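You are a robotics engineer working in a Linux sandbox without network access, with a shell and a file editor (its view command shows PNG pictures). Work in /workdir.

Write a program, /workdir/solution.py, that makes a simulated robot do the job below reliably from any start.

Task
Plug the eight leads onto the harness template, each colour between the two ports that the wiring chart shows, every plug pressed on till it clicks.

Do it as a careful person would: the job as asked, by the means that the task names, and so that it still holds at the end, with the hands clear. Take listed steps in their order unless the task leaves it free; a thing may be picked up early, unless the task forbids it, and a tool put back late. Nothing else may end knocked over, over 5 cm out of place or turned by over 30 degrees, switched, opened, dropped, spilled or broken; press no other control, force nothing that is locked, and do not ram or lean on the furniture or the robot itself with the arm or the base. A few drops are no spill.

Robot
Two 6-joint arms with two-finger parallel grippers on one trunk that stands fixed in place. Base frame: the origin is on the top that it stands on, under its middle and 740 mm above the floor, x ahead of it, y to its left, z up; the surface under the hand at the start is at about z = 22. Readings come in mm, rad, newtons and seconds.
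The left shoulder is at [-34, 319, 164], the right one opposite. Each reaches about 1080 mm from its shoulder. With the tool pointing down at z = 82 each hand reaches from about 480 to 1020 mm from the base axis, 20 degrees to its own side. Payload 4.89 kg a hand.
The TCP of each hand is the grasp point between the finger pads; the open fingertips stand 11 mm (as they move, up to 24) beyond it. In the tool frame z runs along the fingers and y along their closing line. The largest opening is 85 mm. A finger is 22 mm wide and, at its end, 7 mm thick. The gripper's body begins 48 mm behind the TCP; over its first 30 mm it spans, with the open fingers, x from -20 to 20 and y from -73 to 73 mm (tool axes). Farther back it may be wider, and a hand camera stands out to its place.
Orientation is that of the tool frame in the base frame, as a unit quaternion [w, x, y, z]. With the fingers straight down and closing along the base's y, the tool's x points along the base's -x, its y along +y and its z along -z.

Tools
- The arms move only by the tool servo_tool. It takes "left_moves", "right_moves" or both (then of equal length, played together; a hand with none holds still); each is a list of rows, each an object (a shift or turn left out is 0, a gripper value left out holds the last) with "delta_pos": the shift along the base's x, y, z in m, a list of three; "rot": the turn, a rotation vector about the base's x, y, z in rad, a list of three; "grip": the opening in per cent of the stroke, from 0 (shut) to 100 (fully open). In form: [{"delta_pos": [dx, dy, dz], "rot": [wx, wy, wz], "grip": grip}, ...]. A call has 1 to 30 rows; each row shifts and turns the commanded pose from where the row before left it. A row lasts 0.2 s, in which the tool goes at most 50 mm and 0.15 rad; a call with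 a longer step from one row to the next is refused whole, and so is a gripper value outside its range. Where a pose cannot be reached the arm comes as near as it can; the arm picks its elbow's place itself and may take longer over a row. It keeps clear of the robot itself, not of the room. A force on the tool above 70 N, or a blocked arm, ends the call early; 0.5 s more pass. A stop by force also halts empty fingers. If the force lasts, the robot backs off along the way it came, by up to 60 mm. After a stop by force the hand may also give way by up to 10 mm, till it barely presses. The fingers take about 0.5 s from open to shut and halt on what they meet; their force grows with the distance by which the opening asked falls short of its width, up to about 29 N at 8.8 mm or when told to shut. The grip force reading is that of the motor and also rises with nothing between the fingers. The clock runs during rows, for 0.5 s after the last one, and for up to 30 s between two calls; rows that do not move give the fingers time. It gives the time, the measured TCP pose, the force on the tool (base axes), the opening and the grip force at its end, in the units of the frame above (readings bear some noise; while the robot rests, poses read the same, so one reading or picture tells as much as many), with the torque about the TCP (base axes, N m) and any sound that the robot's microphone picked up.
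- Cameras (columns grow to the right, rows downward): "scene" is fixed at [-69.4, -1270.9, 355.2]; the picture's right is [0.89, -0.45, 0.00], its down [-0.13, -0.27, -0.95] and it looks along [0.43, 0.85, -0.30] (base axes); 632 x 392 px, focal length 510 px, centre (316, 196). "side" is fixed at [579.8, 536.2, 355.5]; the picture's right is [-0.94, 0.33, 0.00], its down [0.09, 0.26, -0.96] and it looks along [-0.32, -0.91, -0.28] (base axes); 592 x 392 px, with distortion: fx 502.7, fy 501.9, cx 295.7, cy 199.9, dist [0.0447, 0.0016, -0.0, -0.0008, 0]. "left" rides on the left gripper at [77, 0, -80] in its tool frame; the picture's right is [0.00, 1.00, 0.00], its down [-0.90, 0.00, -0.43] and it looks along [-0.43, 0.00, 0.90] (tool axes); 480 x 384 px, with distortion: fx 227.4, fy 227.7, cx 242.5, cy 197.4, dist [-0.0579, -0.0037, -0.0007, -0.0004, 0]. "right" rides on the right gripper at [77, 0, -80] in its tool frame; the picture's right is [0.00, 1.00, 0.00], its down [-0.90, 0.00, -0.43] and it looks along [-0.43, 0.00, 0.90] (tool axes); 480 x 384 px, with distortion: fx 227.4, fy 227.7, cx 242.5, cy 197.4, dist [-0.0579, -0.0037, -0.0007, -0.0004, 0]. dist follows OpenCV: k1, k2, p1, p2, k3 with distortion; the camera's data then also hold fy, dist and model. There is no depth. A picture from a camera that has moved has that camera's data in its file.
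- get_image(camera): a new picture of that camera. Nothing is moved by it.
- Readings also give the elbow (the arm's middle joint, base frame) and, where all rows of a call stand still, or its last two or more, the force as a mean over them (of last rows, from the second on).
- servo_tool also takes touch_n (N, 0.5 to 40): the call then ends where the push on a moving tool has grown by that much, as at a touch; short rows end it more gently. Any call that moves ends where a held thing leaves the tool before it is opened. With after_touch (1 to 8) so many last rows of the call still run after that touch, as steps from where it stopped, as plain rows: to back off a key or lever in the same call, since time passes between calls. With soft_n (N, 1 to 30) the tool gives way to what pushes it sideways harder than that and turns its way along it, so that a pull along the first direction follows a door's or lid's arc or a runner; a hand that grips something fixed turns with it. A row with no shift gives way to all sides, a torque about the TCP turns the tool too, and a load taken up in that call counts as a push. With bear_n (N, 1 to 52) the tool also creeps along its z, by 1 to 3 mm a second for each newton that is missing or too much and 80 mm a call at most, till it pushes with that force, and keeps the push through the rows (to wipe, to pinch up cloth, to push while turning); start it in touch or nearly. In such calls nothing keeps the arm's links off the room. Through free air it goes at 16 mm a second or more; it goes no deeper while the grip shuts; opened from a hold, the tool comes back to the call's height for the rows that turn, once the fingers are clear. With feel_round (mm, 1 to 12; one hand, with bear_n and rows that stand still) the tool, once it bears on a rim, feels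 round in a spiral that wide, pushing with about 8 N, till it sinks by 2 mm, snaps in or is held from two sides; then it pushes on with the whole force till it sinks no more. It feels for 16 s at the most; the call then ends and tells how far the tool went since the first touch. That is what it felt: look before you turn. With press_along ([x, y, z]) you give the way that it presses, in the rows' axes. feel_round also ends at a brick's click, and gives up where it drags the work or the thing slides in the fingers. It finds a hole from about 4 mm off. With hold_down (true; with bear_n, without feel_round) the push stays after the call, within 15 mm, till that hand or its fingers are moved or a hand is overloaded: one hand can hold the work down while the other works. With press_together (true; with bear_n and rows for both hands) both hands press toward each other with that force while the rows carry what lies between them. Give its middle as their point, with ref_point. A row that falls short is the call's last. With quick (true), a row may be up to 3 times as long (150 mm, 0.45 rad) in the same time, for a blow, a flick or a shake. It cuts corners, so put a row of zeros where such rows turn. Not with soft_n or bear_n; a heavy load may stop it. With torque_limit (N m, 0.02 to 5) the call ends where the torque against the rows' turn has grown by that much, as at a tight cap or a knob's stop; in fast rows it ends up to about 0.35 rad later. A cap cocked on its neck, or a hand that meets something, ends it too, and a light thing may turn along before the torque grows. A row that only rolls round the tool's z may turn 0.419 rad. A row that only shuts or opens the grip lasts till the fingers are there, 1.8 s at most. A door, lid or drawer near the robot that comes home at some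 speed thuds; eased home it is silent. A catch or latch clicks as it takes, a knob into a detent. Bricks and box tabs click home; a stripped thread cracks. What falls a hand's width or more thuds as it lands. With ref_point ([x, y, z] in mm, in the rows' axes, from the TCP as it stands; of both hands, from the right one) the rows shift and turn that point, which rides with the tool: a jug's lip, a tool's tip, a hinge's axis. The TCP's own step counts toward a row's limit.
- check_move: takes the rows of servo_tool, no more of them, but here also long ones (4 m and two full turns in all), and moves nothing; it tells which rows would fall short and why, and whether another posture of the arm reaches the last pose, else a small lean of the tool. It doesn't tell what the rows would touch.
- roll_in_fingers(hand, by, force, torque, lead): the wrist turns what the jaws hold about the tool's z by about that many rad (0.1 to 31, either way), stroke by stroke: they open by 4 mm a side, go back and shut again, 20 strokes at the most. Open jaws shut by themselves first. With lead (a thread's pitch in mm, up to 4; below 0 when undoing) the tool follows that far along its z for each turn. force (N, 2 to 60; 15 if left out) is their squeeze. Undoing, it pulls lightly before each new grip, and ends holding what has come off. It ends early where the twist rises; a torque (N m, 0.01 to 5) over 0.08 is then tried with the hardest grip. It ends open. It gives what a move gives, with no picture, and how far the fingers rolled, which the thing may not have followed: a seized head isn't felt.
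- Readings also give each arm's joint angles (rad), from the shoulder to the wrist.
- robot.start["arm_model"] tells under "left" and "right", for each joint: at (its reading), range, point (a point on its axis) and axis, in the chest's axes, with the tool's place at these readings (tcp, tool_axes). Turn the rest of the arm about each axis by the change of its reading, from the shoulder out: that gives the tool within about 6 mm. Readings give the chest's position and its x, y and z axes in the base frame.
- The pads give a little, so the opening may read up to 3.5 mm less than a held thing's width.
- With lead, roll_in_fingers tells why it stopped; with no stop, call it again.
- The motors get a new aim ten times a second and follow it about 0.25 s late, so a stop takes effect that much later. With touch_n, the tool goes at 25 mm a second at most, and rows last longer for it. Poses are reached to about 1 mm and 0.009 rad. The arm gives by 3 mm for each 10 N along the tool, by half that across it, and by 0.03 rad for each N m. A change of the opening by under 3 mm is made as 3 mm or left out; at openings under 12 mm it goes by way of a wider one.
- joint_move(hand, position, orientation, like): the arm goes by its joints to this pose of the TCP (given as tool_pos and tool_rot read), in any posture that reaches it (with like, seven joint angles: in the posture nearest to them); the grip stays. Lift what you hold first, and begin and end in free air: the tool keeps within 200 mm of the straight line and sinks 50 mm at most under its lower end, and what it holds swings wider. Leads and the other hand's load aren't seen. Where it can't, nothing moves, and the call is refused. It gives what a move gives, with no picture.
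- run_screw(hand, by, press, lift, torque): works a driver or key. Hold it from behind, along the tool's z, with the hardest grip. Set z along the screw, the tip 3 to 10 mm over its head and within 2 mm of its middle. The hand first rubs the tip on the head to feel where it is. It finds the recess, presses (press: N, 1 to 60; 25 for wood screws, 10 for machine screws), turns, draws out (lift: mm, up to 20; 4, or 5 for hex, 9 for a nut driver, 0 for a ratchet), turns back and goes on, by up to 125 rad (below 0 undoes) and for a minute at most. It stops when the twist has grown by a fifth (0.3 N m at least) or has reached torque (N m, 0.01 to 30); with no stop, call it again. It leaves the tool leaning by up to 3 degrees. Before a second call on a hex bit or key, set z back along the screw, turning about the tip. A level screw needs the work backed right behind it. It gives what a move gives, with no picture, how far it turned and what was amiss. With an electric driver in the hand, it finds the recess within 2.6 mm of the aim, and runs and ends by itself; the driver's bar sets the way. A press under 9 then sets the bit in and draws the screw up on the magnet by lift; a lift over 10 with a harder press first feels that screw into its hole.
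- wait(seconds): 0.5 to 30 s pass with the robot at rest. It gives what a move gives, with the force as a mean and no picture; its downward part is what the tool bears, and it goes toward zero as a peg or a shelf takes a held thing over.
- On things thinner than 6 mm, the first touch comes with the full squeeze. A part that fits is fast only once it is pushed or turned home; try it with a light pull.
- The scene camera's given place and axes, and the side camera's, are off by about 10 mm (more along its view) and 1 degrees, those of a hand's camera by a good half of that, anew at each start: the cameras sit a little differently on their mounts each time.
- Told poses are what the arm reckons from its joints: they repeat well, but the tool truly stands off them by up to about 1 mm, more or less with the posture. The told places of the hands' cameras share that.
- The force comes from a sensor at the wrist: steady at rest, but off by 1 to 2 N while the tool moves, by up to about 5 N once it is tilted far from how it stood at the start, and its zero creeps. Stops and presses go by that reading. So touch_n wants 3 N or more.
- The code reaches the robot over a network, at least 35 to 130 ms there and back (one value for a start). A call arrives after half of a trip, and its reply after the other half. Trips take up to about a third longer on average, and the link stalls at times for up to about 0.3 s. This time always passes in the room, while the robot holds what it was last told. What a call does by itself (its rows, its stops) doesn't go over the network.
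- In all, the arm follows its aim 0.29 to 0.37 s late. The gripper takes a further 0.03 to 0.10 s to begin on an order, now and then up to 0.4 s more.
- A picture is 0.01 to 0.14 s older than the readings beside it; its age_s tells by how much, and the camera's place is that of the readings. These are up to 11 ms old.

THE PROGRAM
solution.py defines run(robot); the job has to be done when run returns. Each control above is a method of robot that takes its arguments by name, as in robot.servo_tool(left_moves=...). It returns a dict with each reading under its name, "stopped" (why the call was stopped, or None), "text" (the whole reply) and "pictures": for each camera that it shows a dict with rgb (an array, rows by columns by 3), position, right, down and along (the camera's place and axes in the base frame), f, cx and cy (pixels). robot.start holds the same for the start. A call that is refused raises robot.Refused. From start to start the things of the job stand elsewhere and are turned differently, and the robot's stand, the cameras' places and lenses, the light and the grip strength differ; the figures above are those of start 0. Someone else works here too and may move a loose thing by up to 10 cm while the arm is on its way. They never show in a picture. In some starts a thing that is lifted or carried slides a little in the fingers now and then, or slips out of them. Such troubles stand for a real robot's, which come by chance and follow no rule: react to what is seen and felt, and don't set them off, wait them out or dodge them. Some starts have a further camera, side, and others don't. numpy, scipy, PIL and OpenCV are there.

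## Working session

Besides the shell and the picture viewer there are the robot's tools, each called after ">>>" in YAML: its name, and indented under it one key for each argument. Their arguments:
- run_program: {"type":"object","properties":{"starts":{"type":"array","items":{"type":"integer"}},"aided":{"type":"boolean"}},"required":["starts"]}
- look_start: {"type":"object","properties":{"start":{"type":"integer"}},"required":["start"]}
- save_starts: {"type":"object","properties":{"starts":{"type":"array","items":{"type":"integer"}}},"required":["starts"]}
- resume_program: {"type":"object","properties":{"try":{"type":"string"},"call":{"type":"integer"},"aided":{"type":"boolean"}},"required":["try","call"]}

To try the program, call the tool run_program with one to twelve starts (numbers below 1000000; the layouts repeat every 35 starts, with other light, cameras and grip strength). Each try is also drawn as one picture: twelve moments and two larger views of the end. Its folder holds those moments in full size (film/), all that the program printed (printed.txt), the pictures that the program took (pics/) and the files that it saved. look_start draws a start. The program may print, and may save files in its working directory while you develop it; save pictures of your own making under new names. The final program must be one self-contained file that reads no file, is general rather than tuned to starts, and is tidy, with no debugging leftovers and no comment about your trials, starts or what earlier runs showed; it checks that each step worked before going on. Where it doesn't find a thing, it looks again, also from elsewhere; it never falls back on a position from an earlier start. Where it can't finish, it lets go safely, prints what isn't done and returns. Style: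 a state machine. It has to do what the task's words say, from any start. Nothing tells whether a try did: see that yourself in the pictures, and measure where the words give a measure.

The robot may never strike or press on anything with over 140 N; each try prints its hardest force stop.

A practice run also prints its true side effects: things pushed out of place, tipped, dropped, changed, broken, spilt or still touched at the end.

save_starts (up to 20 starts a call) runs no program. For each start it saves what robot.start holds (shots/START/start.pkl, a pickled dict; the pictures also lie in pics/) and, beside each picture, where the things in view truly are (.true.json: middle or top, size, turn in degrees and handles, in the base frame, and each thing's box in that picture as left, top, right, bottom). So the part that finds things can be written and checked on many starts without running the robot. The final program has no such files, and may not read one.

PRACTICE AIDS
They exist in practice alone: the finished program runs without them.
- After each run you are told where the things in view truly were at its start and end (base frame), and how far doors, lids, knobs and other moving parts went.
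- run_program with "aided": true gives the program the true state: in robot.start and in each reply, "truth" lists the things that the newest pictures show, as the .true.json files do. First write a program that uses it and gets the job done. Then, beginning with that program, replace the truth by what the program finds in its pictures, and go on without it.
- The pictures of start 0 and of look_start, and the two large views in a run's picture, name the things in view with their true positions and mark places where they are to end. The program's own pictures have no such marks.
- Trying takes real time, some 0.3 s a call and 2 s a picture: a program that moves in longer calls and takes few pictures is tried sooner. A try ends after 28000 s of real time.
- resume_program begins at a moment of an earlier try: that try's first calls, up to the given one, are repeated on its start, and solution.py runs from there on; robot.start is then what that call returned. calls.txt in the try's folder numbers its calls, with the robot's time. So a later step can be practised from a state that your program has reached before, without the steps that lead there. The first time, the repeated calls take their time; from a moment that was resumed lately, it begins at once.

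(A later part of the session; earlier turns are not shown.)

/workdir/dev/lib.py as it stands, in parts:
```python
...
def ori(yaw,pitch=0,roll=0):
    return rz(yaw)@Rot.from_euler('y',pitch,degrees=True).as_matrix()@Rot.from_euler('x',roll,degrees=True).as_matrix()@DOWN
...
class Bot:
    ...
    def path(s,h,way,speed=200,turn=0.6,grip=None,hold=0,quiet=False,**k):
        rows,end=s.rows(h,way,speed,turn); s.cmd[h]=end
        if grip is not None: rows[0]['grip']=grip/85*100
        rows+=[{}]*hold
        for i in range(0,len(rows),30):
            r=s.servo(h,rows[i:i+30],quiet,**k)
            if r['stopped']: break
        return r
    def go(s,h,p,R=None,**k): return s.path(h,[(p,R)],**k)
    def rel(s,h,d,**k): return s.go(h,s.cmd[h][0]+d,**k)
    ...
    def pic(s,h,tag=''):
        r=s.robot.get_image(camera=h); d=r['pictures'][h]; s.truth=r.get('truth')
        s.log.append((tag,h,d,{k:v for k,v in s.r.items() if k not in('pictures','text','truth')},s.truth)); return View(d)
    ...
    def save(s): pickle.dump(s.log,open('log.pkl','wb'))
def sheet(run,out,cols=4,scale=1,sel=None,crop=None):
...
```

```bash
cd /workdir; cut -c1-170 runs/009_start0/printed.txt | grep -v cmd | head -70; cd dev;  python3 -c "
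from lib import *
sheet('../runs/009_start0','b.png',6,2,sel=lambda i,t,h:h!='scene',crop=(70,270,170,320))
sheet('../runs/009_start0','a.png',3,1,sel=lambda i,t,h:t in('hang','a45','end'))"
```

```text
    up [([249.0, -779.0, 285.0], 44.0, 0), ([341.0, -761.0, 89.0], -152.0, 84)]
    t0 [([318.0, -789.0, 285.0], 180.0, 0), ([286.0, -772.0, 76.0], 80.0, 85)]
    wait [([318.0, -789.0, 285.0], 180.0, 0), ([281.0, -782.0, 76.0], 75.0, 82)]
    wait [([318.0, -789.0, 285.0], 180.0, 0), ([281.0, -782.0, 76.0], 75.0, 82)]
    wait [([318.0, -789.0, 285.0], 180.0, 0), ([281.0, -782.0, 76.0], 75.0, 82)]
    touch [([317.0, -789.0, 220.0], 180.0, 0), ([278.0, -787.0, 12.0], 90.0, 82)]
    15 [([372.0, -789.0, 217.0], 180.0, 0), ([298.0, -787.0, 13.0], 41.0, 77)]
    30 [([422.0, -789.0, 195.0], 180.0, 0), ([302.0, -785.0, 14.0], 38.0, 68)]
    45 [([465.0, -789.0, 161.0], 180.0, 0), ([313.0, -786.0, 10.0], 34.0, 88)]
    60 [([498.0, -789.0, 117.0], 180.0, 0), ([317.0, -784.0, 9.0], 33.0, 90)]
    70 [([513.0, -789.0, 84.0], 180.0, 0), ([318.0, -783.0, 8.0], 33.0, 90)]
    [([504.0, -791.0, 11.0], -174.0, 9), ([315.0, -782.0, 8.0], 66.0, 90)]
    up [([257.0, -650.0, 360.0], 41.0, 0), ([368.0, -635.0, 113.0], 94.0, 156)]
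    t0 [([237.0, -689.0, 360.0], 179.0, 0), ([213.0, -665.0, 97.0], -133.0, 166)]
    wait [([237.0, -689.0, 361.0], 179.0, 0), ([204.0, -674.0, 98.0], -130.0, 163)]
    wait [([237.0, -689.0, 361.0], 179.0, 0), ([204.0, -674.0, 98.0], -130.0, 163)]
    wait [([237.0, -689.0, 361.0], 179.0, 0), ([204.0, -674.0, 98.0], -130.0, 163)]
    touch [([237.0, -689.0, 296.0], 179.0, 0), ([200.0, -679.0, 32.0], -130.0, 162)]
    15 [([310.0, -689.0, 290.0], 179.0, 0), ([236.0, -678.0, 31.0], -126.0, 156)]
    30 [([378.0, -689.0, 261.0], 179.0, 0), ([273.0, -679.0, 13.0], -119.0, 160)]
    45 [([436.0, -689.0, 214.0], 179.0, 0), ([269.0, -680.0, 10.0], -120.0, 180)]
    60 [([481.0, -689.0, 155.0], 179.0, 0), ([269.0, -680.0, 10.0], -120.0, 180)]
    70 [([502.0, -689.0, 109.0], 179.0, 0), ([269.0, -680.0, 10.0], -120.0, 180)]
    [([493.0, -689.0, 11.0], 179.0, 7), ([269.0, -680.0, 10.0], -120.0, 180)]
```

View /workdir/dev/b.png

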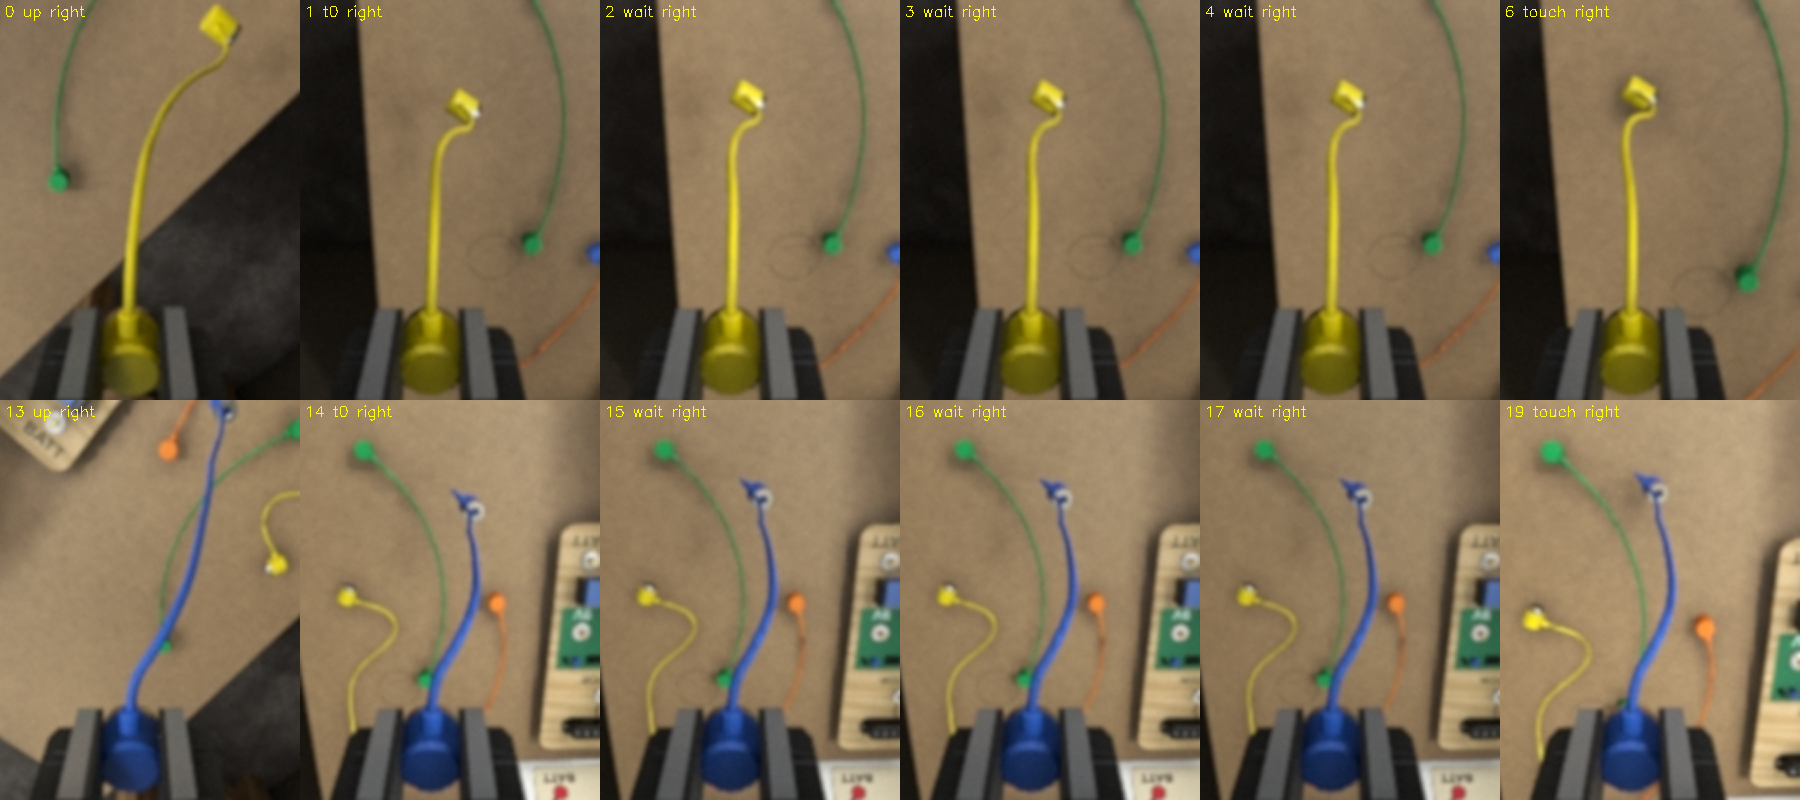

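View /workdir/dev/a.png

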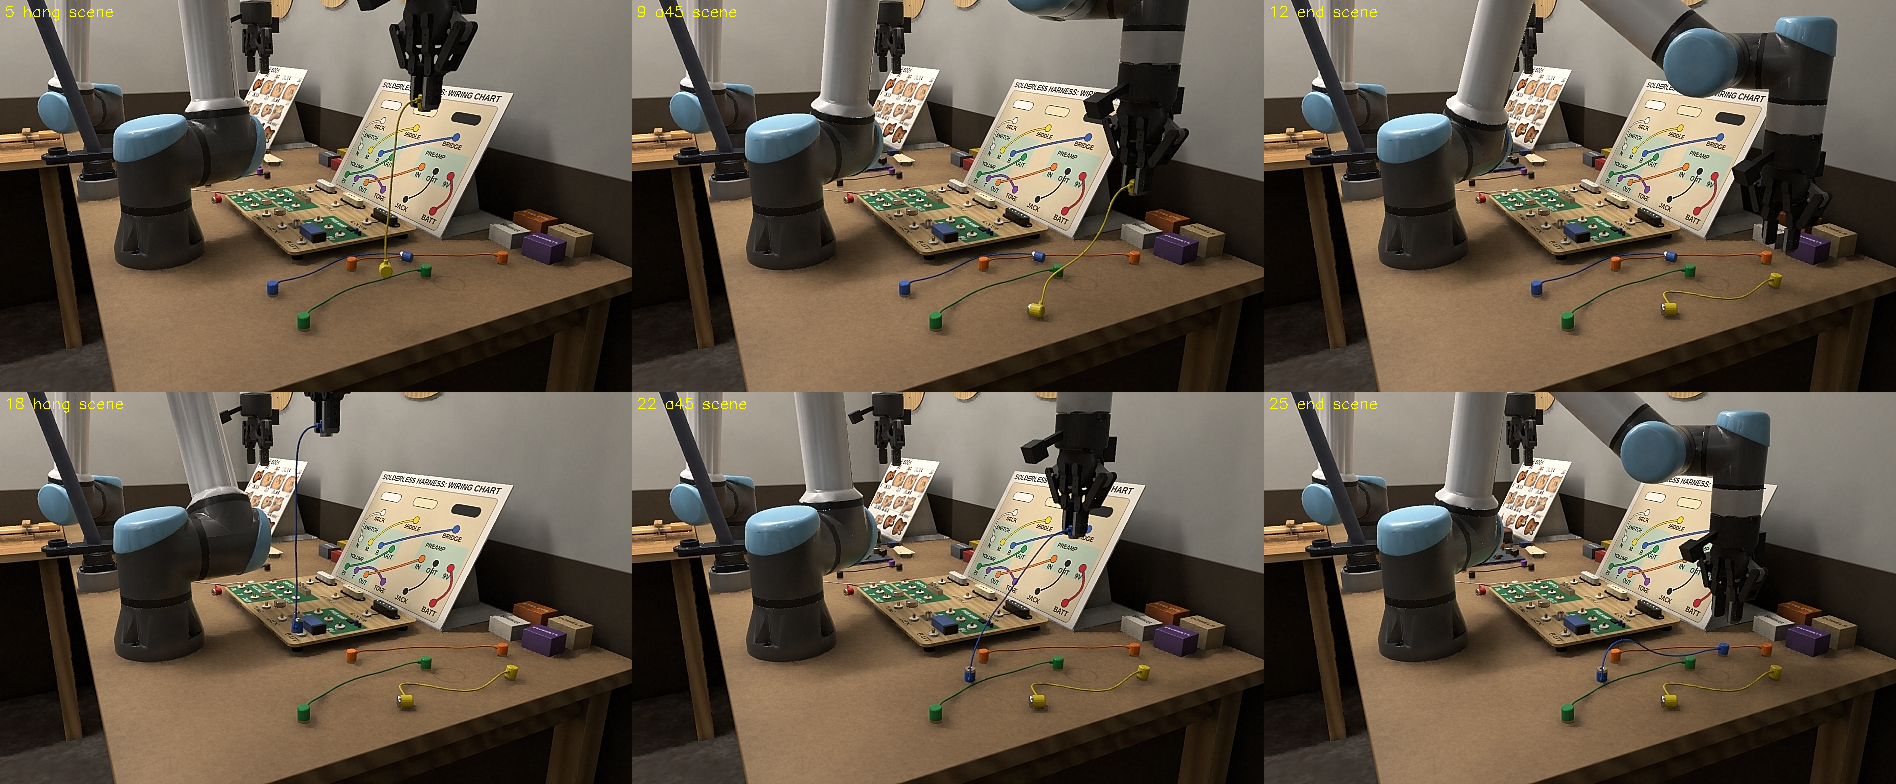

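```bash
cd /workdir; cat > solution.py <<'E'
import sys; sys.path.insert(0,'/workdir/dev')
from lib import *
import time
def run(robot):
    t0=time.time(); print('start',t0)
    B=Bot(robot); h='right'
    B.go('left',[400,400,380],quiet=True)
    B.rel(h,[0,0,20],quiet=True)
    for p,R in [([400,-385,250],ori(0,10)),([420,-385,160],ori(0,10)),([380,-420,130],ori(70,10)),([380,-350,130],ori(-70,10)),([340,-385,130],ori(0,35))]:
        B.go(h,p,R,hold=1,speed=240,turn=.7,quiet=True); B.pic(h,'cal')
    B.go(h,[400,-385,260],ori(0,-25),hold=1,speed=240,turn=.7); B.pic(h,'chart')
    for p in [(280,-90),(400,-90),(540,-70)]:
        B.go(h,[*p,170],ori(0,15),hold=1,speed=240,turn=.7); B.pic(h,'left')
    B.go(h,[400,-90,220],quiet=True); B.go(h,[400,-700,220],quiet=True)
    for p in [(260,-700),(410,-700),(560,-720)]:
        B.go(h,[*p,170],ori(0,15),hold=1,speed=240,turn=.7); B.pic(h,'right')
    ts=[t for t in B.truth if 'plug' in t['name']]
    ts=[t for t in ts if t['tilt']>5 and np.hypot(t['centre'][0]-60,t['centre'][1]+420)>300 and t['centre'][0]<520][:3]
    for t in ts:
        c=np.array(t['centre'])
        B.go(h,[400,B.cmd[h][0][1],170],quiet=True); B.go(h,[400,c[1],170],quiet=True)
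        for dy in (-35,35):
            B.go(h,[c[0]+20,c[1]+dy,75],ori(0,10),hold=1); B.pic(h,'close')
        B.rel(h,[0,0,80],quiet=True)
    B.save(); print('end',time.time(),time.time()-t0,B.r['clock'])
E
```

```text
(no output)
```

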